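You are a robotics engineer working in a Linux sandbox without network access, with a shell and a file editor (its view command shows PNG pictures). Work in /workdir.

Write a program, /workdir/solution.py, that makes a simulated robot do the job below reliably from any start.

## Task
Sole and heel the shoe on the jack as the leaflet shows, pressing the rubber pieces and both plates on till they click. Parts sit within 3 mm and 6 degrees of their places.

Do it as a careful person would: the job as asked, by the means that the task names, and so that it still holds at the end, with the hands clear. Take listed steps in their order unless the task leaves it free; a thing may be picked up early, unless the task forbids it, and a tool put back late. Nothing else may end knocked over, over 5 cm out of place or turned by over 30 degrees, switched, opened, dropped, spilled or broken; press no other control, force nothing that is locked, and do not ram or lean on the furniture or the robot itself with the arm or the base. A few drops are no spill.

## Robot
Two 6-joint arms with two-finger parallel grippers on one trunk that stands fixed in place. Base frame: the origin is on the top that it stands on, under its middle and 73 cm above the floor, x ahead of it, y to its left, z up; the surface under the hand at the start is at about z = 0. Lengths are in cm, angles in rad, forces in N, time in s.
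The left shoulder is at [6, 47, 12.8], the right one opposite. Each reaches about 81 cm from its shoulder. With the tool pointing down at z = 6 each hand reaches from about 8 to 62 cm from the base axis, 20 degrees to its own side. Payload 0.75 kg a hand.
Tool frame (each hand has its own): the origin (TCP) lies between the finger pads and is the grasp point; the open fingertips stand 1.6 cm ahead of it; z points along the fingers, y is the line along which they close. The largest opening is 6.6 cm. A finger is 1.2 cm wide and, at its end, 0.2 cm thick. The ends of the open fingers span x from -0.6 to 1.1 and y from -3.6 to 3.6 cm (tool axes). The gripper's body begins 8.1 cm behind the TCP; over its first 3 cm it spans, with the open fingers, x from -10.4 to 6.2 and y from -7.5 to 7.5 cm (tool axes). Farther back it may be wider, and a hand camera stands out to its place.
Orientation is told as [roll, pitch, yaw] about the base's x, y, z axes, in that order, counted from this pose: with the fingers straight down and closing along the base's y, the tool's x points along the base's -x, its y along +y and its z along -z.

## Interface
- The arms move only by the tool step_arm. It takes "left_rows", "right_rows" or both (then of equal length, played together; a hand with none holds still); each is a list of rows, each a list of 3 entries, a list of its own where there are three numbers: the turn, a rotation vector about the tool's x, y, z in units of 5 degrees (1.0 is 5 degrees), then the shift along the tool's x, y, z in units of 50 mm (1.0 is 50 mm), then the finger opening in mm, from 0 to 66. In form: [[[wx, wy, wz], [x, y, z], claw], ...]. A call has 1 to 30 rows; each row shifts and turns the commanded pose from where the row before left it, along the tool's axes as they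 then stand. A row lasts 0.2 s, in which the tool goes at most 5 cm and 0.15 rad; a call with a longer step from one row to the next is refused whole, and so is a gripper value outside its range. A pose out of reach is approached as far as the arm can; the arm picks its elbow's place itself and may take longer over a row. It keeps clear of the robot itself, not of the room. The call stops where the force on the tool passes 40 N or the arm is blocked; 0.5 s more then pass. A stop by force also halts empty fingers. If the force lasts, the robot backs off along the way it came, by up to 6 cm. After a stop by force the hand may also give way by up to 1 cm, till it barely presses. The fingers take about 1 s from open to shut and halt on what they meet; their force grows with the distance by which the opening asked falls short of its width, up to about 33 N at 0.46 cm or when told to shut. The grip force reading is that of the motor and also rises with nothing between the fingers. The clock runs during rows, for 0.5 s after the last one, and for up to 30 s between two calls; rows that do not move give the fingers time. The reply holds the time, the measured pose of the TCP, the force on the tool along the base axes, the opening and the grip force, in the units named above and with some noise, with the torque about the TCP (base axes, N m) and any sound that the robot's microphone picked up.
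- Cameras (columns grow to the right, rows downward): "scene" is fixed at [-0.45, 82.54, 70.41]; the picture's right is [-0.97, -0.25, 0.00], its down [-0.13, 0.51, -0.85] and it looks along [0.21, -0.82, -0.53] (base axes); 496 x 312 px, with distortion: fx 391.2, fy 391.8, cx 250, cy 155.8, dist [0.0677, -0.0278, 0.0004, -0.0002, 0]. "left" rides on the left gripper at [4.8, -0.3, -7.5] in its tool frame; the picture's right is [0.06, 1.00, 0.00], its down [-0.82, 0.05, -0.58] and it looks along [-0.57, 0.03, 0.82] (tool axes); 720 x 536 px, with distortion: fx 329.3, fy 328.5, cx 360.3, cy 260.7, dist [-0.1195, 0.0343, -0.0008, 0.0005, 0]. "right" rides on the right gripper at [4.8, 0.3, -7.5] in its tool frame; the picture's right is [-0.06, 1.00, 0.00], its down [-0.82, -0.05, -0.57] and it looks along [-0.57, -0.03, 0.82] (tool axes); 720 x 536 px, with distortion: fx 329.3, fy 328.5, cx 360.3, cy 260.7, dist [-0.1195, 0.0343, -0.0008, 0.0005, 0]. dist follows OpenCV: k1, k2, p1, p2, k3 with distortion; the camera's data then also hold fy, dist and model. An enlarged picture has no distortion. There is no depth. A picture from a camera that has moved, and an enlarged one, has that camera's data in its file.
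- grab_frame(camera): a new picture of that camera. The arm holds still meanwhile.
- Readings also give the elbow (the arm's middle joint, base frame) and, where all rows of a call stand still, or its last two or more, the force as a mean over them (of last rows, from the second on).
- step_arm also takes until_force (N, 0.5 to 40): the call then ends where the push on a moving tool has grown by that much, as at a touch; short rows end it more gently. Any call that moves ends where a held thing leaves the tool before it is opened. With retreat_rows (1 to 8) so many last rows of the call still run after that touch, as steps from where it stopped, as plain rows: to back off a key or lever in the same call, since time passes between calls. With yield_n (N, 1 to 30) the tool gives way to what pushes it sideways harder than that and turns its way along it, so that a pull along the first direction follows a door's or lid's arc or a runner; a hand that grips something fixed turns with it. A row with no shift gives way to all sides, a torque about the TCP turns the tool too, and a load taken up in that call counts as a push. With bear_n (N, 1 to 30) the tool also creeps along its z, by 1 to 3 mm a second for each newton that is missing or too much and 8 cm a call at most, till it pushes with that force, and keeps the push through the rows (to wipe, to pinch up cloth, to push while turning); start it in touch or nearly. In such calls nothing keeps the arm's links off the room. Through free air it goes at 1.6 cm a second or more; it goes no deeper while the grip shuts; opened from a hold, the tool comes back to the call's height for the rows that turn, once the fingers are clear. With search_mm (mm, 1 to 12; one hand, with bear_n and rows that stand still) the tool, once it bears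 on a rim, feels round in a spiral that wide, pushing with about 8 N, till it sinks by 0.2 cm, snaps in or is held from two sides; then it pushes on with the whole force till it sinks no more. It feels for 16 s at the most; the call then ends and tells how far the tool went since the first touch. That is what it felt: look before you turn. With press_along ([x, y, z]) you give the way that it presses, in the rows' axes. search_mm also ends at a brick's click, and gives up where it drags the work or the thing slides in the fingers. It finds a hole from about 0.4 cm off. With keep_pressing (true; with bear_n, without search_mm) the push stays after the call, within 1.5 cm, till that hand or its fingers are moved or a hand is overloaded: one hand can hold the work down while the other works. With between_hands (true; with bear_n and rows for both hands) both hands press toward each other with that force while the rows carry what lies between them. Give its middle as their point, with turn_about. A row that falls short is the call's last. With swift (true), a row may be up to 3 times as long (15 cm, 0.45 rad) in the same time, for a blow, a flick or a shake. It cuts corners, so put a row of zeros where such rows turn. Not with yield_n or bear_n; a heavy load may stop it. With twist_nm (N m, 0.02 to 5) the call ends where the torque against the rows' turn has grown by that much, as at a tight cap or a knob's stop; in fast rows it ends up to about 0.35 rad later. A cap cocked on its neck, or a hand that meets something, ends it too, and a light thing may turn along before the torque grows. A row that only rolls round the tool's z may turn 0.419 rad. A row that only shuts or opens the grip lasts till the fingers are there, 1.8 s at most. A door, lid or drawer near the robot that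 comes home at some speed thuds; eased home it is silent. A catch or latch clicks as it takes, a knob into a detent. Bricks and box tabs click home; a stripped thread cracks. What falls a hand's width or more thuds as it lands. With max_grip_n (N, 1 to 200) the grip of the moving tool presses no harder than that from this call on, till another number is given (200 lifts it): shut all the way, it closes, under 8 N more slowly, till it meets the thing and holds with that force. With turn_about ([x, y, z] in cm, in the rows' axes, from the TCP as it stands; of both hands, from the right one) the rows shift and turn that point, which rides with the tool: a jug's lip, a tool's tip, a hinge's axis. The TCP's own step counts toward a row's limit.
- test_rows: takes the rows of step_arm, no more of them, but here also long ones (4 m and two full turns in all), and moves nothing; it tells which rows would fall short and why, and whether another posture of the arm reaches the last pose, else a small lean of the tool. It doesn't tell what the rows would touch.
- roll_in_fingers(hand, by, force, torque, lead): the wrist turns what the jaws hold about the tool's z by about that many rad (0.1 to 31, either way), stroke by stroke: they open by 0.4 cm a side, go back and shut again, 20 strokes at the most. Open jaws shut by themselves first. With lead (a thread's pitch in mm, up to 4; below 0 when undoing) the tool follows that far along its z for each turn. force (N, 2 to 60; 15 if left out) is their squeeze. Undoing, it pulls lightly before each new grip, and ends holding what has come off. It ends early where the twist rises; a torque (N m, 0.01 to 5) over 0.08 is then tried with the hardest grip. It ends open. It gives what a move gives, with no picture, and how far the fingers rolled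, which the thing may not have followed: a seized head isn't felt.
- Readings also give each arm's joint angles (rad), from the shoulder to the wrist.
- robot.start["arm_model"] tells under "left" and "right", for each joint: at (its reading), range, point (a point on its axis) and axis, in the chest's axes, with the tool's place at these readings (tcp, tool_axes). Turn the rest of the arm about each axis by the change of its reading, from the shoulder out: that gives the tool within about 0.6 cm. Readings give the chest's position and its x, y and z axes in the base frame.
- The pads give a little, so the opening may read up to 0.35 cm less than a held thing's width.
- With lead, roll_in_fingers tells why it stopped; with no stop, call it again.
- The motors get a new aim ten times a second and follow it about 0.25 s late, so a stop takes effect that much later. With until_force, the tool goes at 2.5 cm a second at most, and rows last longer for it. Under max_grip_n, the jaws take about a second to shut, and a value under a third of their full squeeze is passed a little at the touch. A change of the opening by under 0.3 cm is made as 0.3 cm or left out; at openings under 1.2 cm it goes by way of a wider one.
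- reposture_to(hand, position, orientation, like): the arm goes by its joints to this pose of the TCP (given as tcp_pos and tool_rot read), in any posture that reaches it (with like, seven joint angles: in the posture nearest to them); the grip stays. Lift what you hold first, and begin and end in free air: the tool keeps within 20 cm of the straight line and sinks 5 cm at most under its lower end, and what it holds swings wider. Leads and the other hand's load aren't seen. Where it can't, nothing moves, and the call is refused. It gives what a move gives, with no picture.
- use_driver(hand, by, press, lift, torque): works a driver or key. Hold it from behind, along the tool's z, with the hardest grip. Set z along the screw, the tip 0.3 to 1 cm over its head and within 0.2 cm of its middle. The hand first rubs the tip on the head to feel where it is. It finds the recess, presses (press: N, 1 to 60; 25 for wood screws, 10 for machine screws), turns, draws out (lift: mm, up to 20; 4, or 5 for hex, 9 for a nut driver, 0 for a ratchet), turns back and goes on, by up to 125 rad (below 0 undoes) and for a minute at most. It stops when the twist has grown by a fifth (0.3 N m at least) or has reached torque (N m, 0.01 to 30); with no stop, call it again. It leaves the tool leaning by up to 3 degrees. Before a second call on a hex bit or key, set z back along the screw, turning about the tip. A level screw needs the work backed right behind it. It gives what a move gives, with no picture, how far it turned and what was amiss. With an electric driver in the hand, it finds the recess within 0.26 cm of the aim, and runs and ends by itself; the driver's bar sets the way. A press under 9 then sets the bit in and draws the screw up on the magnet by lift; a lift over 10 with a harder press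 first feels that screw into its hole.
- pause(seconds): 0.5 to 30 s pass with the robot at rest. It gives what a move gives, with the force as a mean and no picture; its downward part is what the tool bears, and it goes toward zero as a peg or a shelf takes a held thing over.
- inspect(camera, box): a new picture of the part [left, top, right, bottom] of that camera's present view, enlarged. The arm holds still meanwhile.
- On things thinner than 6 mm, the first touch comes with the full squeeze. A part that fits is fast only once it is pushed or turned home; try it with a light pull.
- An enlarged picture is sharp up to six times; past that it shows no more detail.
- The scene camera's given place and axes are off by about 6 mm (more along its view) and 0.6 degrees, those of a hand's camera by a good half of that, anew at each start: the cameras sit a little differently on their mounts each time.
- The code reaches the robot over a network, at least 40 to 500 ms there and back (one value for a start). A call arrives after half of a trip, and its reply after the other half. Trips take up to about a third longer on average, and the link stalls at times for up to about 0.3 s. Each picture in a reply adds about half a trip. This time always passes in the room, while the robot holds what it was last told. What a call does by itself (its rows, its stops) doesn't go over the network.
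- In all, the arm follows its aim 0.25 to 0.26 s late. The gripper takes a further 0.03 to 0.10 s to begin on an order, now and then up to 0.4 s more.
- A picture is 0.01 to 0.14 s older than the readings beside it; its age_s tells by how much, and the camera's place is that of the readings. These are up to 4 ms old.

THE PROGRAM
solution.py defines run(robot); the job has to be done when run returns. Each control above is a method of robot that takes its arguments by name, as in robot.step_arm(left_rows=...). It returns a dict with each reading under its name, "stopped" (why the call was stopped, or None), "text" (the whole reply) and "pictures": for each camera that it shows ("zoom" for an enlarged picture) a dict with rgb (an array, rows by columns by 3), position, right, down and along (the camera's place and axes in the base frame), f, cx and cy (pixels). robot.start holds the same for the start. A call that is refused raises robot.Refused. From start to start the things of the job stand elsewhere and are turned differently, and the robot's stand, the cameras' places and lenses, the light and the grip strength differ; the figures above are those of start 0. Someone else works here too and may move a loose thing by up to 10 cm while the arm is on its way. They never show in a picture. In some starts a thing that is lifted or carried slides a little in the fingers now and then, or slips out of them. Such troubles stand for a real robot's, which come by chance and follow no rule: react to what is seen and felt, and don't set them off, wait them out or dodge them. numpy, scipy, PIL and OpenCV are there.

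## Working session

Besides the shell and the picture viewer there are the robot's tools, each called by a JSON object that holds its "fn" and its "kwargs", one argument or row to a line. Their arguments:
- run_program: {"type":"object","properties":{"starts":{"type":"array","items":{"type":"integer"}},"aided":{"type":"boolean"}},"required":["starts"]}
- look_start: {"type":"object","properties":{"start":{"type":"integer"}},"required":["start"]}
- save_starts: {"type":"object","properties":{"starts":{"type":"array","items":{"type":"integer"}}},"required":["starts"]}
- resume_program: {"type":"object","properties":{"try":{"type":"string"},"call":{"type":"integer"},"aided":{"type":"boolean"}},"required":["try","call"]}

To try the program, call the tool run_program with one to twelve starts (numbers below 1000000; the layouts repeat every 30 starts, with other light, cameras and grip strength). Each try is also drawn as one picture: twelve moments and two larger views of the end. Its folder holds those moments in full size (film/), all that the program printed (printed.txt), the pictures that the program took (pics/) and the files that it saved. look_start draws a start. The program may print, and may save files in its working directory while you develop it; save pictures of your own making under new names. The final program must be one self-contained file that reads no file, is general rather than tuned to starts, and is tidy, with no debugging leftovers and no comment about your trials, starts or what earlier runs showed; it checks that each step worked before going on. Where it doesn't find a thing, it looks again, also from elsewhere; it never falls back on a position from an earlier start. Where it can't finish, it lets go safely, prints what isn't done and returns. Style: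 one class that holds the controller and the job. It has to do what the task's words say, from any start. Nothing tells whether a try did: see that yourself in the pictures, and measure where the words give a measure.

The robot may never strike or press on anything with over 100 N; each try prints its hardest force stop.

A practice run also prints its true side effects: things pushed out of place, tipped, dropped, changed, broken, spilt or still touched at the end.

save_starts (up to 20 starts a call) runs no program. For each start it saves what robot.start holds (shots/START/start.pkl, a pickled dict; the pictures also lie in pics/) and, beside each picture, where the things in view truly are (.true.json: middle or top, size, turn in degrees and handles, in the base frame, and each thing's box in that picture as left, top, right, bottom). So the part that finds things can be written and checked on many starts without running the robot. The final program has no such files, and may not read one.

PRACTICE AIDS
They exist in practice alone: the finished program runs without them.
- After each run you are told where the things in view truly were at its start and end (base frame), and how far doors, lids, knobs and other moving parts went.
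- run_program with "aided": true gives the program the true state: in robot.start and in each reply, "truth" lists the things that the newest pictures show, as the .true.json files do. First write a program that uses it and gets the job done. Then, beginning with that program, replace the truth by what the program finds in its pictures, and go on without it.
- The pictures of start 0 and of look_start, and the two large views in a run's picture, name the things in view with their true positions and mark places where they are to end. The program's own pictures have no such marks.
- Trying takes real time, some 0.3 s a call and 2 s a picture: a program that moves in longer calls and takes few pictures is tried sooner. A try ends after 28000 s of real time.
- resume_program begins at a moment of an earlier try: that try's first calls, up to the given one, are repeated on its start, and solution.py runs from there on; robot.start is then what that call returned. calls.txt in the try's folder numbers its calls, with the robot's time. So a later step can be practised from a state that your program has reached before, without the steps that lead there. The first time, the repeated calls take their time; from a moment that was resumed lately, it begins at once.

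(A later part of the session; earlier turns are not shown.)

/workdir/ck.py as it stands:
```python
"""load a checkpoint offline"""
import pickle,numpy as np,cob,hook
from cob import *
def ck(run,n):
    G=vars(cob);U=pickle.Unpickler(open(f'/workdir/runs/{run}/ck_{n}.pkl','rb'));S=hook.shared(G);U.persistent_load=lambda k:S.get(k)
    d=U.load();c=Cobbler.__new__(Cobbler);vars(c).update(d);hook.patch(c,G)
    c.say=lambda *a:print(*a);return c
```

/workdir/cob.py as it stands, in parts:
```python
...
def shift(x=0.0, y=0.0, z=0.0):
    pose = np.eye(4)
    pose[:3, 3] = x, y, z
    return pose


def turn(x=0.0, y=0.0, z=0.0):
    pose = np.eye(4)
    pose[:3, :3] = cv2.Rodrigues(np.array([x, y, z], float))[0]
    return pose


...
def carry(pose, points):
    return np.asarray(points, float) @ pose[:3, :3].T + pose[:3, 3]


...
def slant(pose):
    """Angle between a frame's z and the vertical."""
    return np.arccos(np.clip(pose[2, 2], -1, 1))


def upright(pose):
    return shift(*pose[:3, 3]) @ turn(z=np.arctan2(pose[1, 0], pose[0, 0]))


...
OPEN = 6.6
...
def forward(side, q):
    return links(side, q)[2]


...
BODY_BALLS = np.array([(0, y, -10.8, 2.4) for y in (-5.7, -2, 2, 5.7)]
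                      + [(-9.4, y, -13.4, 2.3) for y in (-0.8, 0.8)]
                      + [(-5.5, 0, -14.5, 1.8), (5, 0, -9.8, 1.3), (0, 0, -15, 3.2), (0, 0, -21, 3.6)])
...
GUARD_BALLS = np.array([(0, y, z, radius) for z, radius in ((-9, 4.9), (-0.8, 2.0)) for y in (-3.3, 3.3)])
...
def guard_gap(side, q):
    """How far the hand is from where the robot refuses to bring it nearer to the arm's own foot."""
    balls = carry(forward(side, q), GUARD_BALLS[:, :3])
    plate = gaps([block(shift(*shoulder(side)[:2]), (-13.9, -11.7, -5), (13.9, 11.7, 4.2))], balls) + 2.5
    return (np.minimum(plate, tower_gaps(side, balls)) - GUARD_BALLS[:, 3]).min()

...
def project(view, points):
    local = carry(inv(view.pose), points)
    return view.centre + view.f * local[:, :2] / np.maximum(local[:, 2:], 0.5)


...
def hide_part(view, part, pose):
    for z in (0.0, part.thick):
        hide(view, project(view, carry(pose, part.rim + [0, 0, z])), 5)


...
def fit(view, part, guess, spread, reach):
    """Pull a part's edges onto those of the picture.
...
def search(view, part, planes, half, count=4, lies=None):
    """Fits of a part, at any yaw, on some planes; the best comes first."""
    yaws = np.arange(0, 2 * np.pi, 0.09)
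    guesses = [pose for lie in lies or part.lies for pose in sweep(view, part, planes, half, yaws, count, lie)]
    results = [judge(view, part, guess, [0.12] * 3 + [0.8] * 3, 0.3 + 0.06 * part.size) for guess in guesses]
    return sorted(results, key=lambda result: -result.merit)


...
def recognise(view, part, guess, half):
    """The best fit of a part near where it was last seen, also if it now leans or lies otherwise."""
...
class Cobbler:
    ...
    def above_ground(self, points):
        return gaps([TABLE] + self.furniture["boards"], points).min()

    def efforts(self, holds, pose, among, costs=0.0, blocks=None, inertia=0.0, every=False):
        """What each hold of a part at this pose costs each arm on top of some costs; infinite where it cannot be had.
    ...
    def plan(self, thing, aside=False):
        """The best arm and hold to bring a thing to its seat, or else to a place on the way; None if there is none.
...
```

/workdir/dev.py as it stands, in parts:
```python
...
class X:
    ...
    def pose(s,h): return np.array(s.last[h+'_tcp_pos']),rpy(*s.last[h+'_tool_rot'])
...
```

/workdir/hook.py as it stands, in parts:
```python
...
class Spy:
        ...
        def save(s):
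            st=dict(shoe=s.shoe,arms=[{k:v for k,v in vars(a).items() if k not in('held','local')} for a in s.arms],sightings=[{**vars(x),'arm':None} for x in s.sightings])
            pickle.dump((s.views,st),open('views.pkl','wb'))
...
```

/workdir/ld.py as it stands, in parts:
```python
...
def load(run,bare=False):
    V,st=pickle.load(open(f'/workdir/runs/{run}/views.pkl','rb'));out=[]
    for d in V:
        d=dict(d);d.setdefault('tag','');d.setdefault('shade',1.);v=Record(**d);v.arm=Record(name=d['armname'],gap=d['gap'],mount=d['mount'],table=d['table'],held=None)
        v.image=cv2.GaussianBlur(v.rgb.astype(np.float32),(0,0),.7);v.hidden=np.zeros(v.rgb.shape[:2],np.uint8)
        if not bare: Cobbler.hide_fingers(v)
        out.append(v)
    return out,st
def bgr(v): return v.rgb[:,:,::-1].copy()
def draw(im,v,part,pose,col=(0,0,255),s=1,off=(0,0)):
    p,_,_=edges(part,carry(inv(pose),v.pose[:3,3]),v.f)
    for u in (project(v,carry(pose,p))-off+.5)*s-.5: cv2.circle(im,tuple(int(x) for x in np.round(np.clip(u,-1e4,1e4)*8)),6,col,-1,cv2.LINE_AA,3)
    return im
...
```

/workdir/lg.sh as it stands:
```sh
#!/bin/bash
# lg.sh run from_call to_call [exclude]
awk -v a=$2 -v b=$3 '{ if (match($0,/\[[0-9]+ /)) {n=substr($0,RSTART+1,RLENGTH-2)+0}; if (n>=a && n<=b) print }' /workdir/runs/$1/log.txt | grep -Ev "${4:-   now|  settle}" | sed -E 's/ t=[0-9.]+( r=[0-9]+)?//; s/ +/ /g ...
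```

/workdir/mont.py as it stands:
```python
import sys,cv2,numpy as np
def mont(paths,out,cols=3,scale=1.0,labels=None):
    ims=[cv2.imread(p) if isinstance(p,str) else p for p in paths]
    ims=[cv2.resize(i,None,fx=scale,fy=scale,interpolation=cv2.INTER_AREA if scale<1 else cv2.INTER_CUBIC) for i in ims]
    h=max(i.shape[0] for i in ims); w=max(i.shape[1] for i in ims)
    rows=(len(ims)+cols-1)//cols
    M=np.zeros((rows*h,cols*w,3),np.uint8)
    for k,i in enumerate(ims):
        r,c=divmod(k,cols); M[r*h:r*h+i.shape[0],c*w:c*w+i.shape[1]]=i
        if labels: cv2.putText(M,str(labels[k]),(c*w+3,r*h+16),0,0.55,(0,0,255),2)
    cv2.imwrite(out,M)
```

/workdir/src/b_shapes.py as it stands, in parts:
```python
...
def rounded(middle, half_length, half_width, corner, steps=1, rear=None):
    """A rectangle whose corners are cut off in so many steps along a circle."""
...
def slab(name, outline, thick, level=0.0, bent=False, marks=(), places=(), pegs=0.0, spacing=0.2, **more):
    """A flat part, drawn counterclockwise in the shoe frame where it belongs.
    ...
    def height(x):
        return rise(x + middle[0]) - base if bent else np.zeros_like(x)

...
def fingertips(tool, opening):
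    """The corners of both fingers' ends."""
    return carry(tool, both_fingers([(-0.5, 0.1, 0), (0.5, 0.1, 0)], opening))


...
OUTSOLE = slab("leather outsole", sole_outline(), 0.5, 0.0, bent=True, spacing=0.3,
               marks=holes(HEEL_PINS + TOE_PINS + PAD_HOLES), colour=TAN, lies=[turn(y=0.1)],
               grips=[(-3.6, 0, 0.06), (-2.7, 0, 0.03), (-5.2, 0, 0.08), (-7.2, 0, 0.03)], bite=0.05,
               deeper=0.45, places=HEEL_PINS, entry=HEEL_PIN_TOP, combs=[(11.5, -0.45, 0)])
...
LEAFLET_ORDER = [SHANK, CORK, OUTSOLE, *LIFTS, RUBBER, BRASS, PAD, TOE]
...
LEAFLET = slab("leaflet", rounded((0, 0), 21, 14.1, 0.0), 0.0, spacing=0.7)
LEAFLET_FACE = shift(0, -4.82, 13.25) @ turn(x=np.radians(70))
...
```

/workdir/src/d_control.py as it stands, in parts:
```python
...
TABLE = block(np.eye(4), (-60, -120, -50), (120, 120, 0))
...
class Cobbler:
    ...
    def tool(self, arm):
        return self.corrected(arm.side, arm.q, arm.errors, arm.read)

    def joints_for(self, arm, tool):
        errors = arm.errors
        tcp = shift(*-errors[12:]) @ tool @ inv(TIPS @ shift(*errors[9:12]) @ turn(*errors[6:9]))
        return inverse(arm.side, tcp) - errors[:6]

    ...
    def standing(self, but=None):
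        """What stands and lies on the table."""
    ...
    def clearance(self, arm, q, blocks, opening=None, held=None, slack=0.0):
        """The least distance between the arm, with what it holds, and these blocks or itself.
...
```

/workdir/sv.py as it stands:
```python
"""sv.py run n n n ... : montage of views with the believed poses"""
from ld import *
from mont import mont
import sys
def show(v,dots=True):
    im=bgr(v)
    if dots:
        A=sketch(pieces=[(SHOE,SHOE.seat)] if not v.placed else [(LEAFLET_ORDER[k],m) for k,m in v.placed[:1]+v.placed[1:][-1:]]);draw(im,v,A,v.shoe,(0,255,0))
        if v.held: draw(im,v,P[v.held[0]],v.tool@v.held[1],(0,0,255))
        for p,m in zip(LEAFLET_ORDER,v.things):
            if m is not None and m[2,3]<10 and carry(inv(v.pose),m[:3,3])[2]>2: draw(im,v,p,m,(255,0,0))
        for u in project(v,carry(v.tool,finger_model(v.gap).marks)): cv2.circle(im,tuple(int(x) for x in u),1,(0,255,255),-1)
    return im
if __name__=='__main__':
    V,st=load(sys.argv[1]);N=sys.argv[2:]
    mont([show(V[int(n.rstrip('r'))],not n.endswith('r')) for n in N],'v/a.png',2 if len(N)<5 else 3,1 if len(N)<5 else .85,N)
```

View /workdir/v/a.png

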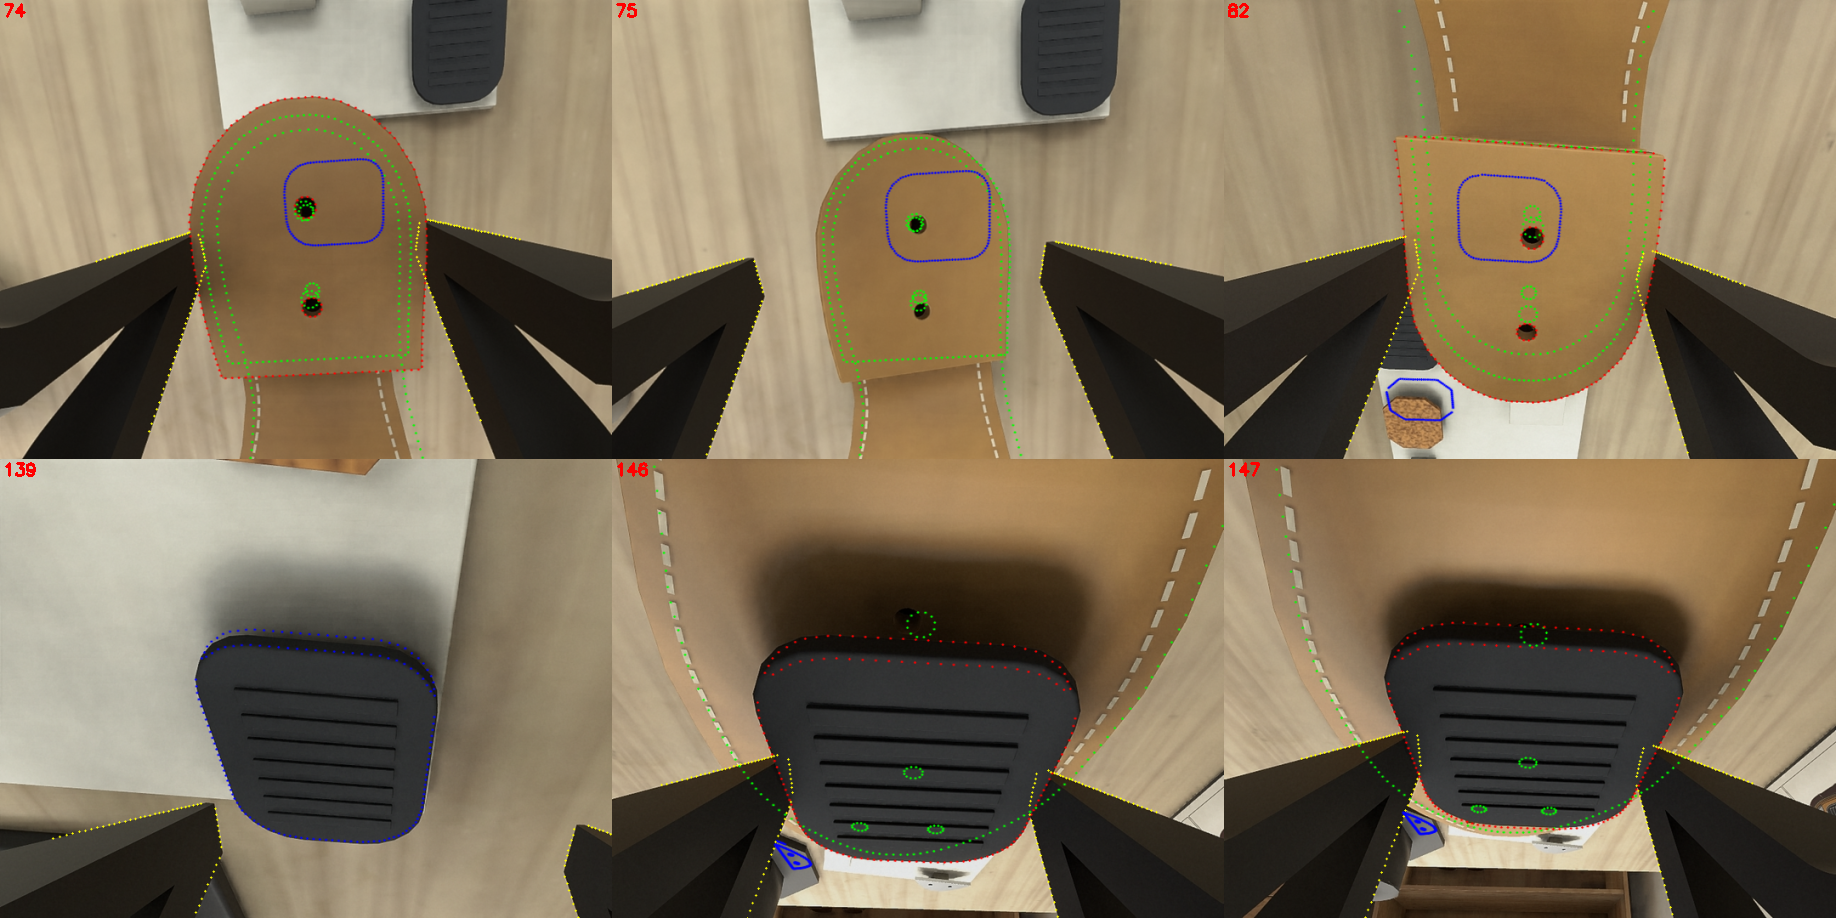

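```bash
cd /workdir && cat > t.py <<'E'
from ck import *
import time
def why(c,thing):
    part,holds=thing.part,thing.holds
    blocks=[TABLE]+c.standing(thing)
    among=holds.up@thing.pose[2,:3]>.55
    a=c.efforts(holds,thing.pose,among,holds.cost)
    print(part.name,thing.pose[:3,3],'slant',np.degrees(slant(thing.pose)),'holds',among.sum(),'reachable',np.isfinite(a).sum(axis=1))
    tools=thing.pose@holds.tool
    rooms=[]
    for side,k in np.argwhere(np.isfinite(a)):
        arm=c.arms[side];op=min(holds.width[k]+1,OPEN)
        sunk=max(-c.above_ground(fingertips(tools[k],op)),0)
        way=[thing.pose@holds.gate[k]@shift(z=-4),shift(z=.45+sunk)@tools[k]]
        r=[c.clearance(arm,c.joints_for(arm,t),blocks,op,slack=.8) for t in way]
        each=[c.clearance(arm,c.joints_for(arm,way[1]),[b],op,slack=.8) for b in blocks]
        rooms.append((min(r),r,side,k,sunk,inv(blocks[int(np.argmin(each))][0])[:3,3]))
    for r in sorted(rooms,key=lambda r:-r[0])[:4]: print(np.round(r[1],2),r[2:],tools[r[3]][:3,2])
    return rooms
c=ck('035_start48',989);why(c,c.things[10]);print([(t.part.name,t.pose[:3,3]) for t in c.things if t.pose is not None and t.pose[2,3]<10])
E
python t.py; ./lg.sh 035_start48 496 546 "route|settle" | cut -c1-130 | grep -v plan;  python sv.py 035_start48 116 117 118 119 120 121
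```

```text
steel toe plate [ 32.199 -49.123   1.712] slant 1.411470335203584 holds 30 reachable [ 0 29]
[5.74 2.22] (np.int64(1), np.int64(8), 0, array([ 30.132, -35.859,   0.4  ])) [-0.078 -0.08  -0.994]
[5.74 2.22] (np.int64(1), np.int64(21), 0, array([ 30.132, -35.859,   0.4  ])) [-0.078 -0.08  -0.994]
[5.66 2.22] (np.int64(1), np.int64(20), 0, array([ 30.132, -35.859,   0.4  ])) [-0.176 -0.146 -0.973]
[5.66 2.22] (np.int64(1), np.int64(9), 0, array([ 30.132, -35.859,   0.4  ])) [-0.176 -0.146 -0.973]
[('cork filler', array([36.592, 27.344, -0.82 ])), ('steel toe plate', array([ 32.199, -49.123,   1.712]))]
[499] lower [-.003 .003 . -.194 -.141 -.064] [-.8 1.8 4.5]
[504] examine 113 brass heel plate merit .84 sup .84 seen 1.00 [ 13.205 -15.665 .26 ] slant 20.6
[506] examine 114 brass heel plate merit .81 sup .84 seen 1.00 [ 13.071 -15.714 .483] slant 20.0
[509] examine 115 brass heel plate merit .90 sup .90 seen 1.00 [ 12.935 -15.508 .465] slant 21.2
[511] examine 116 brass heel plate merit .83 sup .87 seen 1.00 [ 12.9 -15.658 .243] slant 18.6
[513] examine 117 brass heel plate merit .83 sup .83 seen 1.00 [ 12.942 -15.54 .334] slant 20.7
[516] lower [ .007 -.003 -.002 -.026 .179 -.684] [. 4.1 8.4]
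[516] at part ground -.17 [ .007 -.003 -.002 -.027 .176 -.243] [. 4.1 8.4]
[518] gripped .0 2.629 [-. . . -.01 .029 -.03 ] [-2.2 19.1 -.3]
[518] HALT the fingers missed the brass heel plate
[524] examine 118 brass heel plate merit .95 sup .95 seen 1.00 [ 13.562 -16.916 .185] slant 20.6
[526] examine 119 brass heel plate merit .80 sup .91 seen 1.00 [ 13.639 -17.022 .226] slant 19.4
[528] examine 120 brass heel plate merit .88 sup .89 seen 1.00 [ 13.62 -16.878 .246] slant 19.9
[530] lower [ .01 .001 .001 .041 .109 -.737] [-3.7 21.6 6.3]
[530] at part ground -.21 [ .01 .001 .001 .042 .104 -.284] [-3.7 21.6 6.3]
[532] gripped .0 2.629 [ .003 -.004 -. .086 .036 -.054] [-2.8 14. 2. ]
[532] HALT the fingers missed the brass heel plate
[538] examine 121 brass heel plate merit .87 sup .87 seen 1.00 [ 14.186 -17.879 .434] slant 19.1
[540] examine 122 brass heel plate merit .65 sup .87 seen 1.00 [ 14.162 -18.146 .214] slant 19.3
[542] examine 123 brass heel plate merit .86 sup .86 seen 1.00 [ 14.183 -17.899 .416] slant 18.8
[544] lower [ .004 .001 -.002 -.008 .023 -.577] [-3.2 22.5 4. ]
[544] at part ground -.06 [ .004 .001 -.002 -.008 .022 -.115] [-3.2 22.5 4. ]
[546] gripped 2.55 2.629 [-.001 .005 -. -.089 .006 -.016] [-1. 12.4 1.9]
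```

View /workdir/v/a.png

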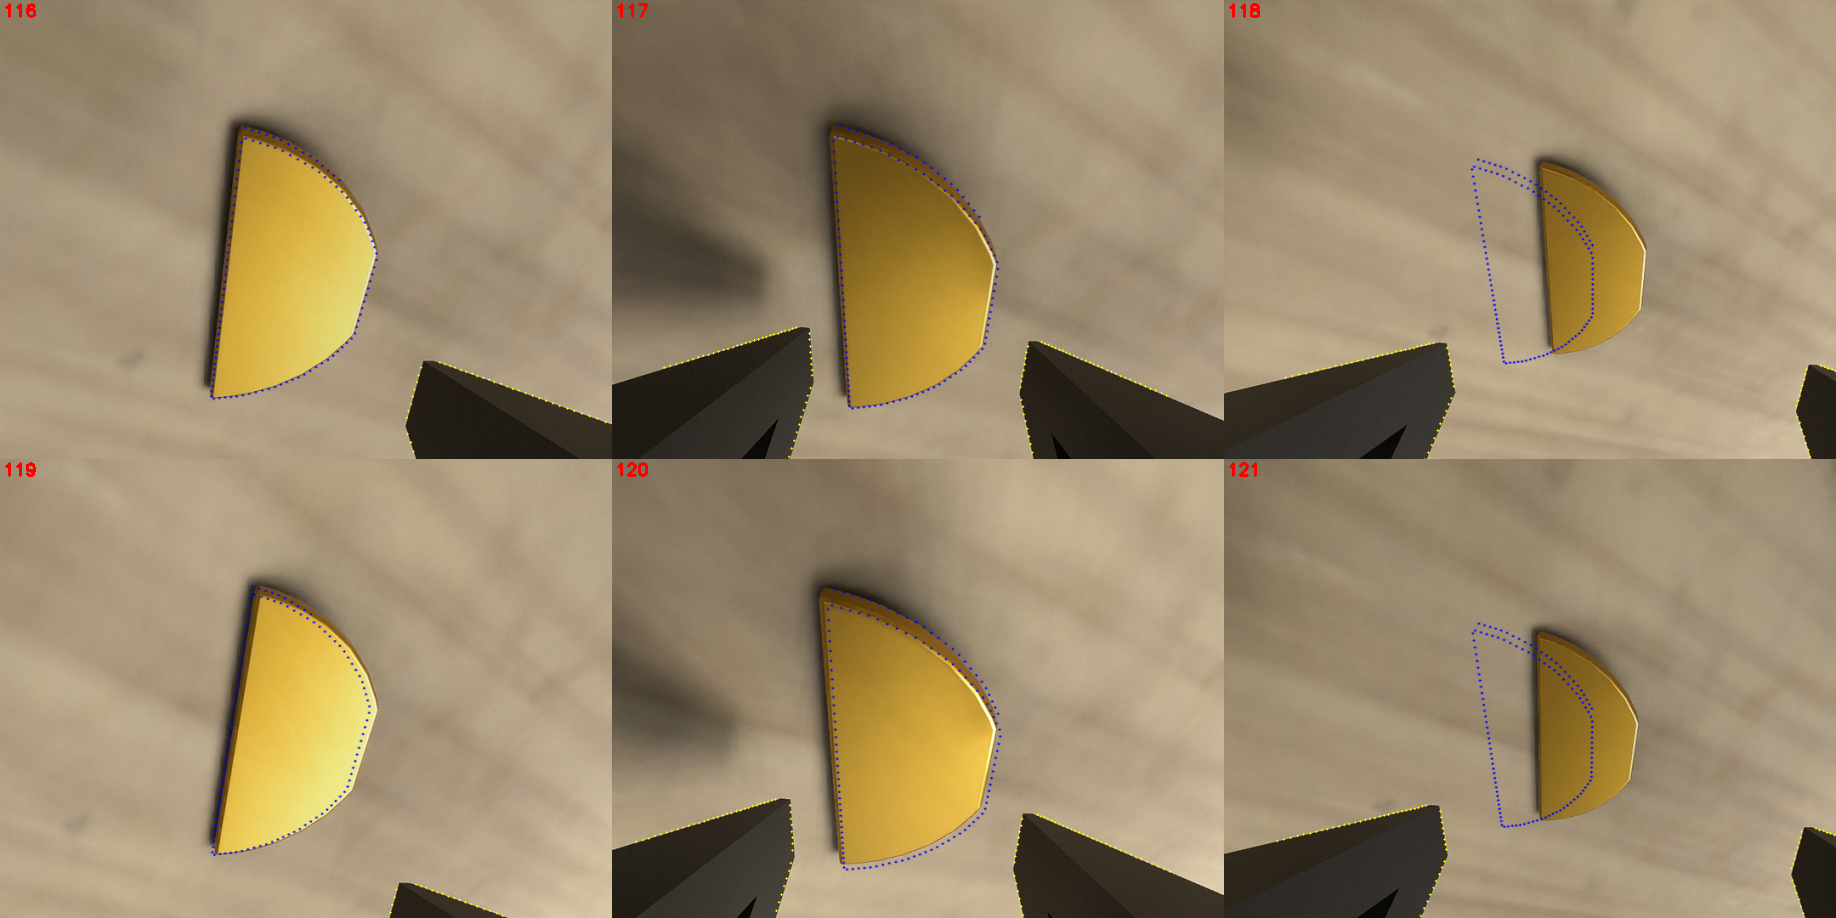

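```bash
cd /workdir && cat ld.py | head -30; cat > t.py <<'E'
from ld import *
import re,glob
def rect(v,part,pose,scale=50):
    lo=part.rim.min(0)-.5;hi=part.rim.max(0)+.5
    X,Y=np.meshgrid(np.arange(lo[0],hi[0],1/scale),np.arange(lo[1],hi[1],1/scale))
    P3=np.c_[X.ravel(),Y.ravel(),part.height(X.ravel())+part.thick]
    u=project(v,carry(pose,P3)).reshape(*X.shape,2).astype(np.float32)
    im=cv2.remap(v.image,u,None,cv2.INTER_LINEAR);m=cv2.remap(v.hidden,u,None,cv2.INTER_NEAREST,borderValue=255)==0
    return im,m,lo
out={'leather outsole':[],'rubber grip pad':[]}
for run in ('035_start30','035_start48','034_start44','034_start53'):
    V,st=load(run)
    for l in open(f'runs/{run}/log.txt'):
        m=re.search(r'examine (\d+) (leather outsole|rubber grip pad) merit (\S+) sup (\S+) seen (\S+)',l)
        if m and float(m[4])>(.93 if 'out' in m[2] else .86):
            v=V[int(m[1])];k=2 if 'out' in m[2] else 9;part=LEAFLET_ORDER[k]
            r=recognise(v,part,v.things[k],1.)
            if r.support>.85: out[m[2]].append(rect(v,part,r.pose));print(run,m[1],m[2],round(r.support,2),round(r.seen,2))
pickle.dump(out,open('rect.pkl','wb'))
ims=[]
for n,L in out.items():
    S=np.array([np.where(m[...,None],im/np.median(im[m],axis=0),np.nan) for im,m,_ in L]);A=np.nan_to_num(np.nanmedian(S,axis=0));print(n,L[0][2],A.shape)
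    ims.append(np.clip(A*130,0,255).astype(np.uint8)[...,::-1])
    np.save('rect_%s.npy'%n[:3],A)
W=max(i.shape[1] for i in ims)
ims[1]=np.hstack([ims[1]]+[np.clip(im/np.median(im[m])*130,0,255).astype(np.uint8)[...,::-1] for im,m,_ in out['rubber grip pad'][:2]])
cv2.imwrite('v/a.png',np.vstack([np.pad(i,((0,0),(0,W-i.shape[1]),(0,0))) for i in ims]))
E
python t.py 2>&1 | grep -v Warn | tail -30
```

```text
import pickle,cv2,numpy as np,glob
from cob import *
np.set_printoptions(precision=3,suppress=True,linewidth=200)
def load(run,bare=False):
    V,st=pickle.load(open(f'/workdir/runs/{run}/views.pkl','rb'));out=[]
    for d in V:
        d=dict(d);d.setdefault('tag','');d.setdefault('shade',1.);v=Record(**d);v.arm=Record(name=d['armname'],gap=d['gap'],mount=d['mount'],table=d['table'],held=None)
        v.image=cv2.GaussianBlur(v.rgb.astype(np.float32),(0,0),.7);v.hidden=np.zeros(v.rgb.shape[:2],np.uint8)
        if not bare: Cobbler.hide_fingers(v)
        out.append(v)
    return out,st
def bgr(v): return v.rgb[:,:,::-1].copy()
def draw(im,v,part,pose,col=(0,0,255),s=1,off=(0,0)):
    p,_,_=edges(part,carry(inv(pose),v.pose[:3,3]),v.f)
    for u in (project(v,carry(pose,p))-off+.5)*s-.5: cv2.circle(im,tuple(int(x) for x in np.round(np.clip(u,-1e4,1e4)*8)),6,col,-1,cv2.LINE_AA,3)
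    return im
def crop(v,part,pose,size=400,margin=1.25,dots=True,more=()):
    u=project(v,carry(pose,part.rim));c=(u.min(0)+u.max(0))/2;h=np.ptp(u,axis=0).max()/2*margin+6;s=size/2/h
    im=cv2.warpAffine(bgr(v),np.array([[s,0,-(c[0]-h)*s+s/2-.5],[0,s,-(c[1]-h)*s+s/2-.5]]),(size,size),flags=cv2.INTER_CUBIC)
    if dots:
        draw(im,v,part,pose,(0,0,255),s,c-h)
        for p2,q in more: draw(im,v,p2,q,(0,255,0),s,c-h)
    return im
def rectify(v,plane,half,scale):
    size=(int(2*half[0]*scale),int(2*half[1]*scale))
    sheet=plane@shift(-half[0],half[1],0)@np.diag([1/scale,-1/scale,1,1])
    warp=np.array([[v.f,0,v.centre[0]],[0,v.f,v.centre[1]],[0,0,1]])@(inv(v.pose)@sheet)[:3,[0,1,3]]
    return cv2.warpPerspective(bgr(v),warp,size,flags=cv2.INTER_CUBIC|cv2.WARP_INVERSE_MAP)
def grid(im,half,scale,step=1,col=(0,200,0)):
    o=im.copy()
  S=np.array([np.where(m[...,None],im/np.median(im[m],axis=0),np.nan) for im,m,_ in L]);A=np.nan_to_num(np.nanmedian(S,axis=0));print(n,L[0][2],A.shape)
035_start30 36 leather outsole 0.98 0.41
035_start30 37 leather outsole 0.98 0.42
035_start30 38 leather outsole 0.98 0.43
035_start48 25 leather outsole 1.0 0.46
035_start48 26 leather outsole 0.98 0.47
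035_start48 27 leather outsole 0.99 0.47
035_start48 132 rubber grip pad 0.87 0.92
034_start44 79 rubber grip pad 0.89 0.89
034_start53 124 rubber grip pad 0.88 0.93
leather outsole [-13.     -5.007  -2.035] (501, 1300, 3)
rubber grip pad [-3.795 -3.19  -0.5  ] (319, 380, 3)
```

View /workdir/v/a.png

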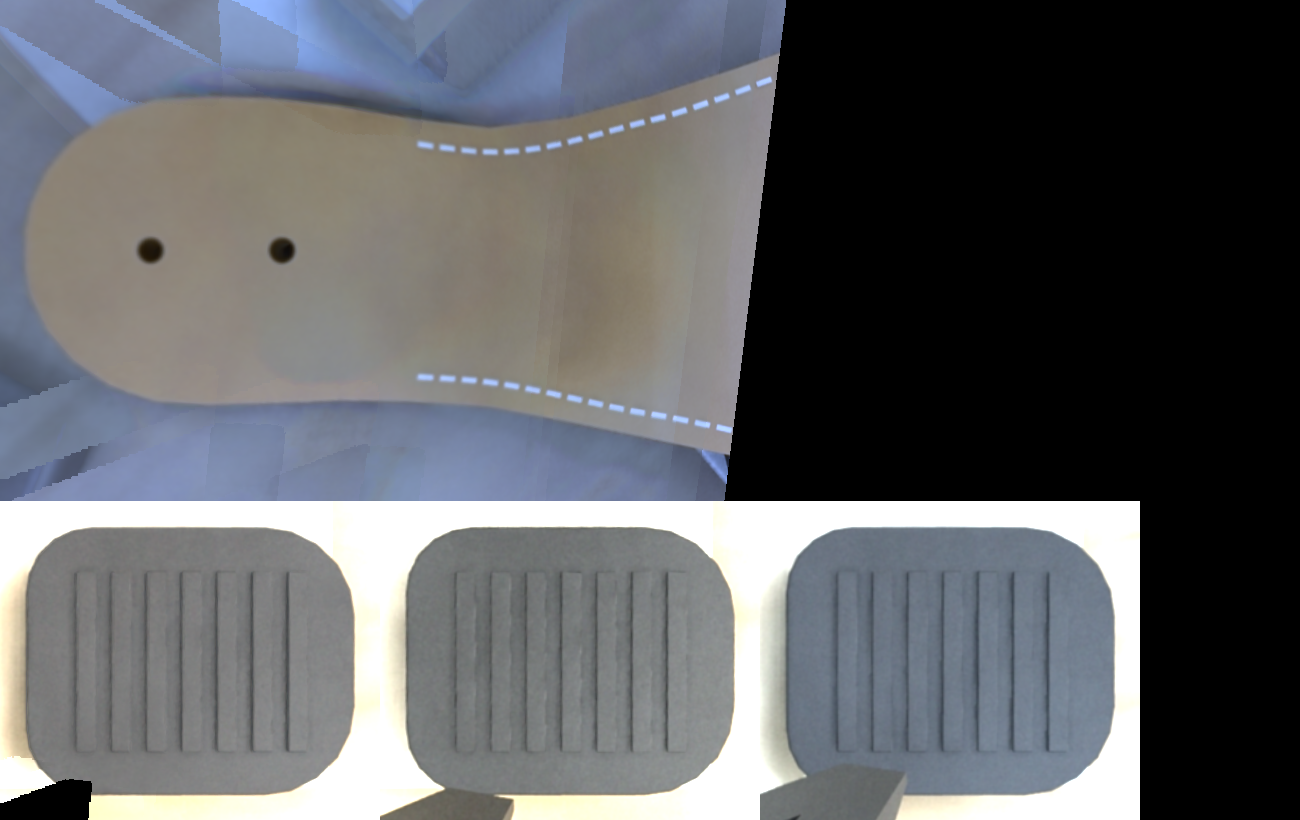

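```bash
cd /workdir && cat > t.py <<'E'
from ld import *
import re,glob
from scipy import ndimage as ni
def rect(v,part,pose,scale=50):
    lo=part.rim.min(0)-.5;hi=part.rim.max(0)+.5
    X,Y=np.meshgrid(np.arange(lo[0],hi[0],1/scale),np.arange(lo[1],hi[1],1/scale))
    P3=np.c_[X.ravel(),Y.ravel(),part.height(X.ravel())+part.thick]
    W=carry(pose,P3)
    u=project(v,W).reshape(*X.shape,2).astype(np.float32)
    im=cv2.remap(v.image,u,None,cv2.INTER_LINEAR);m=cv2.remap(v.hidden,u,None,cv2.INTER_NEAREST,borderValue=255)==0
    m&=(v.f/norm(W-v.pose[:3,3],axis=1)>22).reshape(X.shape)
    return im,m,lo
L=[]
for run in ('035_start30','035_start48','034_start44','034_start53','033_start2','033_start14'):
    try: V,st=load(run)
    except Exception as e: continue
    for n,v in enumerate(V):
        if v.held and v.held[0] in('rubber grip pad','steel toe plate') and len(v.placed)>=1 and norm(v.tool[:3,3]-v.shoe[:3,3])<18:
            hide_part(v,{p.name:p for p in LEAFLET_ORDER}[v.held[0]],v.tool@v.held[1])
            for k,m in v.placed[1:]: hide_part(v,LEAFLET_ORDER[k],v.shoe@m)
            r=fit(v,OUTSOLE,upright(v.shoe)@v.placed[0][1],[.004,.004,.015,.3,.3,.3],.2)
            if r.support>.85 and r.seen>.35: L.append(rect(v,OUTSOLE,r.pose));print(run,n,round(r.support,2),round(r.seen,2),end='; ')
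L+=pickle.load(open('rect.pkl','rb'))['leather outsole']
S=np.array([np.where(m[...,None],im/np.median(im[150:350,400:1100][m[150:350,400:1100]],axis=0),np.nan) for im,m,_ in L]);A=np.nan_to_num(np.nanmedian(S,axis=0))
np.save('rect_lea.npy',A);lo=L[0][2]
b=A[...,2];top=b-ni.median_filter(b,21);lab,n=ni.label(top>.45)
C=[(np.array(ni.center_of_mass(lab==k))[::-1]/50+lo[:2],(lab==k).sum()/2500) for k in range(1,n+1) if 30<(lab==k).sum()<160]
pts=np.array([c for c,_ in C]);ol=OUTSOLE.rim[:,:2].astype(np.float32)
d=np.array([cv2.pointPolygonTest(ol,tuple(map(float,p)),True) for p in pts]);ok=(d>.3)&(d<.65);pts=pts[ok];d=d[ok]
pts+=OUTSOLE.seat[:2,3];o=np.argsort(np.arctan2(pts[:,1]+.3,pts[:,0]-3));pts=pts[o];np.save('dashes.npy',pts)
print(len(pts),'area',np.median([a for _,a in C]));print(np.c_[pts,d[o],np.r_[0,norm(np.diff(pts,axis=0),axis=1)]][::3].round(2).tolist())
cv2.imwrite('v/a.png',np.clip(A*130,0,255).astype(np.uint8)[...,::-1])
E
python t.py 2>&1 | grep -v Warn | tail -3
```

```text
  S=np.array([np.where(m[...,None],im/np.median(im[150:350,400:1100][m[150:350,400:1100]],axis=0),np.nan) for im,m,_ in L]);A=np.nan_to_num(np.nanmedian(S,axis=0))
035_start30 118 0.86 0.37; 034_start53 171 0.88 0.37; 034_start53 184 0.85 0.35; 69 area 0.038
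[[-4.5, -2.12, 0.5, 0.0], [-3.21, -1.98, 0.49, 0.43], [-1.93, -2.12, 0.5, 0.43], [-0.7, -2.43, 0.46, 0.42], [0.56, -2.77, 0.47, 0.44], [1.84, -3.21, 0.46, 0.45], [7.18, -4.02, 0.46, 4.51], [8.47, -3.9, 0.44, 0.45], [9.76, -3.5, 0.41, 0.45], [10.91, -2.79, 0.35, 0.45], [11.45, 1.27, 0.31, 3.47], [10.49, 2.21, 0.37, 0.45], [9.38, 2.97, 0.41, 0.45], [8.12, 3.47, 0.46, 0.45], [6.79, 3.75, 0.48, 0.45], [5.46, 3.95, 0.48, 0.45], [4.1, 4.01, 0.46, 0.46], [2.76, 3.85, 0.47, 0.45], [1.46, 3.56, 0.5, 0.44], [0.16, 3.29, 0.49, 0.43], [-1.1, 3.04, 0.47, 0.43], [-2.36, 2.78, 0.5, 0.43], [-3.62, 2.58, 0.5, 0.42]]
```

View /workdir/v/a.png

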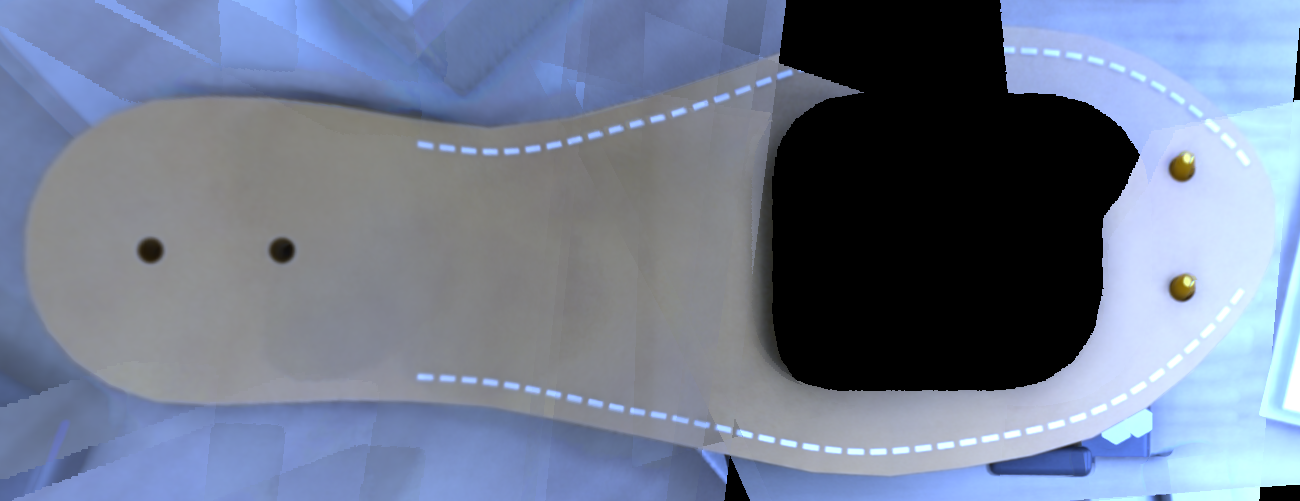

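```bash
cd /workdir && grep -h "\] leaflet" runs/0{2,3}*/log.txt | sed -E 's/ +/ /g; s/([0-9]\.[0-9]{2})[0-9]+/\1/g' | cut -c1-90 | tail -22; cat > t.py <<'E'
from ld import *
from mont import mont
V,st=load('035_start30')
ims=[]
for v in V:
    if v.call in (28,30):
        pose=shift(57,-24.5,0)@turn(z=np.radians(-93))@LEAFLET_FACE
        r=fit(v,LEAFLET,pose,[0.01,0.01,0.1,2.5,2.5,0.3],1.5);print(r.support,r.seen,(r.pose@inv(LEAFLET_FACE))[:3,3])
        ims.append(draw(bgr(v),v,LEAFLET,r.pose))
mont(ims,'v/a.png',2,.8,['a','b'])
E
python t.py
```

```text
[26 t=64 r=82] leaflet 0.68 0.68 [ 57.58 -24.18 -0.95] [ 0.46 0.32 -92.46]
[26 t=65 r=80] leaflet 0.37 0.69 [ 58.93 -33.70 0.67] [ -0.33 0.02 -96.89]
[28 t=68 r=85] leaflet 0.29 0.64 [ 58.37 -31.76 -0.02] [ -0.29 1.79 -112.36]
[30 t=71 r=91] leaflet 0.62 0.71 [ 57.29 -33.83 -0.82] [ 0.00 0.15 -99.83]
[29 t=65 r=74] leaflet 0.61 0.67 [ 57.45 -24.29 -0.47] [ 0.66 0.11 -92.43]
[34 t=81 r=92] leaflet 0.57 0.85 [56.13 -9.77 -0.99] [ -0.11 1.48 -76.52]
[31 t=80 r=105] leaflet 0.56 0.85 [56.20 -9.84 -0.91] [ 0.18 1.49 -76.73]
[26 t=60 r=83] leaflet 0.57 0.65 [ 55.75 -30.55 -0.43] [ -0.11 -0.11 -80.97]
[26 t=59 r=73] leaflet 0.60 0.64 [ 56.11 -30.74 -0.67] [ 0.85 1.05 -80.23]
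[27 t=64 r=78] leaflet 0.34 0.78 [ 52.14 -15.43 0.04] [ -0.37 0.88 -97.96]
[29 t=66 r=82] leaflet 0.68 0.73 [ 53.41 -13.01 -0.85] [ 0.01 -0.01 -93.40]
[26 t=63 r=87] leaflet 0.57 0.66 [ 55.93 -30.49 -0.73] [ 0.77 0.92 -80.05]
[26 t=60 r=83] leaflet 0.32 0.71 [ 51.15 -29.09 0.76] [ -0.77 -0.30 -88.89]
[28 t=63 r=88] leaflet 0.62 0.58 [ 48.93 -27.31 -0.47] [ 0.20 0.07 -90.33]
[26 t=64 r=89] leaflet 0.56 0.66 [ 55.65 -29.61 -0.47] [ -0.15 -0.13 -80.72]
[26 t=60 r=85] leaflet 0.34 0.71 [ 51.04 -28.99 0.91 ] [ -0.53 0.21 -88.87]
[28 t=62 r=90] leaflet 0.54 0.56 [ 48.64 -27.52 0.18] [ 0.20 -0.13 -90.34]
[30 t=65 r=95] leaflet 0.60 0.82 [ 50.36 -29.04 -0.81] [ -0.03 -0.00 -90.43]
[26 t=58 r=90] leaflet 0.54 0.70 [ 57.22 -24.72 -0.16] [ 0.00 0.02 -92.68 ]
[28 t=61 r=96] leaflet 0.42 0.77 [ 49.81 -24.55 -0.58] [ 0.73 1.75 -115.86]
[30 t=64 r=101] leaflet 0.50 0.77 [ 56.55 -24.82 0.52] [ -0.43 -0.25 -92.79]
[27 t=70 r=100] leaflet 0.57 0.64 [ 61.96 -23.09 0.55] [ 0.32 0.81 -92.30]
0.5562246266460622 0.7571138211382111 [ 57.556 -24.53   -0.653]
0.5775000381630657 0.7774390243902438 [ 57.042 -24.448  -0.12 ]
```

View /workdir/v/a.png

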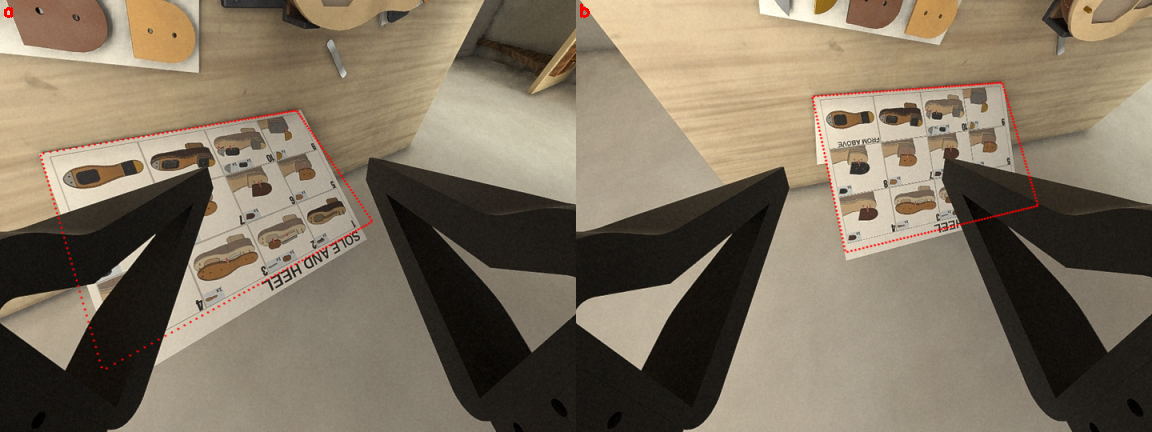

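```bash
cd /workdir && cat > t.py <<'E'
from ld import *
import re,glob
cases=[]
for run in sorted(glob.glob('runs/03[1-5]_*')):
    run=run[5:]
    try: V,st=load(run)
    except Exception: continue
    rows=[]
    for l in open(f'runs/{run}/log.txt'):
        m=re.match(r'\[(\d+) .*\] leaflet (\S+) (\S+) \[(.*?)\] \[(.*?)\]',l)
        if m: rows.append((int(m[1]),float(m[2]),np.array(m[4].split(),float),np.array(m[5].split(),float)))
    if not rows: continue
    b=max(rows,key=lambda r:r[1])
    cases+=[(v,shift(*b[2][:2])@turn(z=np.radians(b[3][2]))) for v in V if v.call in [r[0] for r in rows]]
pickle.dump(cases,open('leaf.pkl','wb'));print(len(cases))
for hh in (14.1,14.5,14.85):
  for lean in (60,63,66,70,75):
    a=np.radians(lean);L=slab('l',rounded((0,0),21,hh,0.),0.,spacing=.7);F=shift(0,-hh*np.cos(a),hh*np.sin(a))@turn(x=a)
    R=[max((fit(v,L,shift(dx)@s@F,[0.01,0.01,0.1,2.5,2.5,0.3],1.5) for dx in (0,1.5)),key=lambda r:r.support) for v,s in cases]
    print(hh,lean,np.mean([r.support for r in R]).round(2),np.min([r.support for r in R]).round(2),np.mean([(r.pose@inv(F))[2,3] for r in R]).round(2))
E
python t.py
```

```text
16
14.1 60 0.57 0.32 0.17
14.1 63 0.65 0.39 -0.51
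14.1 66 0.65 0.51 -0.69
14.1 70 0.58 0.28 -0.44
14.1 75 0.44 0.25 0.41
14.5 60 0.57 0.39 -0.31
14.5 63 0.55 0.37 -0.31
14.5 66 0.56 0.43 -0.05
14.5 70 0.55 0.43 0.26
14.5 75 0.49 0.31 0.07
14.85 60 0.49 0.35 -0.47
14.85 63 0.51 0.28 -0.22
14.85 66 0.68 0.51 0.32
14.85 70 0.68 0.51 0.29
14.85 75 0.49 0.33 -0.54
```

```bash
cd /workdir && grep -rho "short by [^)]*" runs/*/log.txt | sort | uniq -c | head -20; cat > t.py <<'E'
from ck import *
np.set_printoptions(precision=3,suppress=True)
c=ck('035_start30',348);t=c.things[7];a=c.right
t.pose=shift(21.266,-42.71,1.817)@turn(z=np.radians(-101))
p=c.plan(t);print(p.tool[:3,3],p.gate[:3,3])
for name,T in (('gate',t.pose@p.gate),('tool',t.pose@p.tool),('deep',t.pose@p.tool@shift(z=.55))):
    q=c.joints_for(a,T);F=forward(1,q);balls=carry(F,GUARD_BALLS[:,:3])
    print(name,T[:3,3],T[:3,2],T[:3,0],q,'guard',guard_gap(1,q).round(2),'clear',c.clearance(a,q,c.blocks(a,t),6.6,slack=.8));print(carry(T,BODY_BALLS[:,:3]).round(1).tolist())
E
python t.py | cut -c1-330; cat an_guard.py | head -30
```

```text
      1 short by 0.0 cm and 0.052 rad
      1 short by 0.3 cm and 0.0 rad
      3 short by 0.3 cm and 0.017 rad
      1 short by 0.4 cm and 0.017 rad
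      1 short by 0.6 cm and 0.017 rad
      1 short by 0.9 cm and 0.052 rad
      1 short by 1.8 cm and 0.017 rad
      1 short by 1.9 cm and 0.017 rad
[0.859 0.    0.381] [-1.091  0.     0.381]
gate [ 21.474 -41.639   2.198] [-0.088 -0.453 -0.887] [-0.169 -0.871  0.462] [ 0.75  -0.096  2.495 -0.383  1.15  -0.463] guard 0.56 clear 0.4590649223456055
[[28.0, -37.8, 11.8], [24.4, -37.1, 11.8], [20.5, -36.4, 11.8], [16.8, -35.7, 11.8], [25.0, -27.5, 9.7], [23.5, -27.2, 9.7], [23.7, -30.3, 12.5], [21.5, -41.5, 13.2], [22.8, -34.8, 15.5], [23.3, -32.1, 20.8]]
tool [ 21.102 -43.553   2.198] [-0.088 -0.453 -0.887] [-0.169 -0.871  0.462] [ 0.695 -0.143  2.546 -0.408  1.133 -0.499] guard 0.59 clear 0.48681814454977757
[[27.6, -39.7, 11.8], [24.0, -39.0, 11.8], [20.1, -38.3, 11.8], [16.5, -37.6, 11.8], [24.7, -29.4, 9.7], [23.1, -29.1, 9.7], [23.3, -32.2, 12.5], [21.1, -43.5, 13.2], [22.4, -36.8, 15.5], [23.0, -34.0, 20.8]]
deep [ 21.054 -43.802   1.71 ] [-0.088 -0.453 -0.887] [-0.169 -0.871  0.462] [ 0.688 -0.132  2.559 -0.415  1.109 -0.496] guard 0.1 clear -0.0036338356740856226
[[27.6, -40.0, 11.3], [24.0, -39.3, 11.3], [20.0, -38.5, 11.3], [16.4, -37.8, 11.3], [24.6, -29.7, 9.3], [23.0, -29.4, 9.3], [23.3, -32.4, 12.0], [21.1, -43.7, 12.7], [22.4, -37.0, 15.0], [22.9, -34.3, 20.3]]
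from tplan import *
exec(open('fitbody.py').read().split('def seg')[0].split('\n',1)[1])
def box(L,c,half):
    b=np.abs(L-c)-half
    return norm(np.maximum(b,0),axis=-1)+np.minimum(b.max(axis=-1),0)
X=np.array([-0.2,3.1,-8.5,5.7,-8.8,5.6,-14.4,1.4,0.1,3.7,-2.2,3.2,3.,2.,-7.5,1.9,-1.9,-1.4,11.1,8.4,0.6,2.6,-0.2,3.6,3.8,2.3,1.6,6.,1.1,8.8,4.1,0.,-0.6,3.1])
def model(x,F,nh,nb,nw):
    H=x[:4*nh].reshape(nh,4);P=np.vstack([H[:,:3],H[:,:3]*[1,-1,1]]);R=np.r_[H[:,3],H[:,3]]
    B=x[4*nh:].reshape(-1,6);out=[]
    for k,b in enumerate(B):
        f=F[0 if k<nb else 1];L=P@f[:,:3,:3].transpose(0,2,1)+f[:,None,:3,3]
        out.append((box(L,[b[0],0,b[1]],np.abs(b[2:5]))-R-b[5]).min(1))
    return np.array(out)
for k in range(30):
    for t in sorted(truth(k),key=lambda t:np.hypot(t['centre'][0]-6,t['centre'][1]+47))[:2]:
        if 'board' in t['name']: continue
        p=[p for p in LEAFLET_ORDER if p.name==t['name']][0]
        pose=shift(*t['centre'])@turn(z=np.radians(t['yaw']))@shift(z=-.3)
        H=holds_of(p,p.grips[:1],p.bite);m=H.up[:,2]>.9
        out=[]
        for T in(H.tool[m],H.gate[m]):
            Q=inverse(1,pose@T@inv(TIPS));g=model(X,frames(Q),4,2,1).min(0);out.append(np.where(in_range(Q,.05),g,-9))
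        g=np.minimum(*out).reshape(2,-1)
        if g[:,7].max()<3: print(k,t['name'][:8],' '.join('%4.1f'%v if v>-9 else '  - ' for v in g[0][::2]),'|',' '.join('%4.1f'%v if v>-9 else '  - ' for v in g[1][::2]))
```

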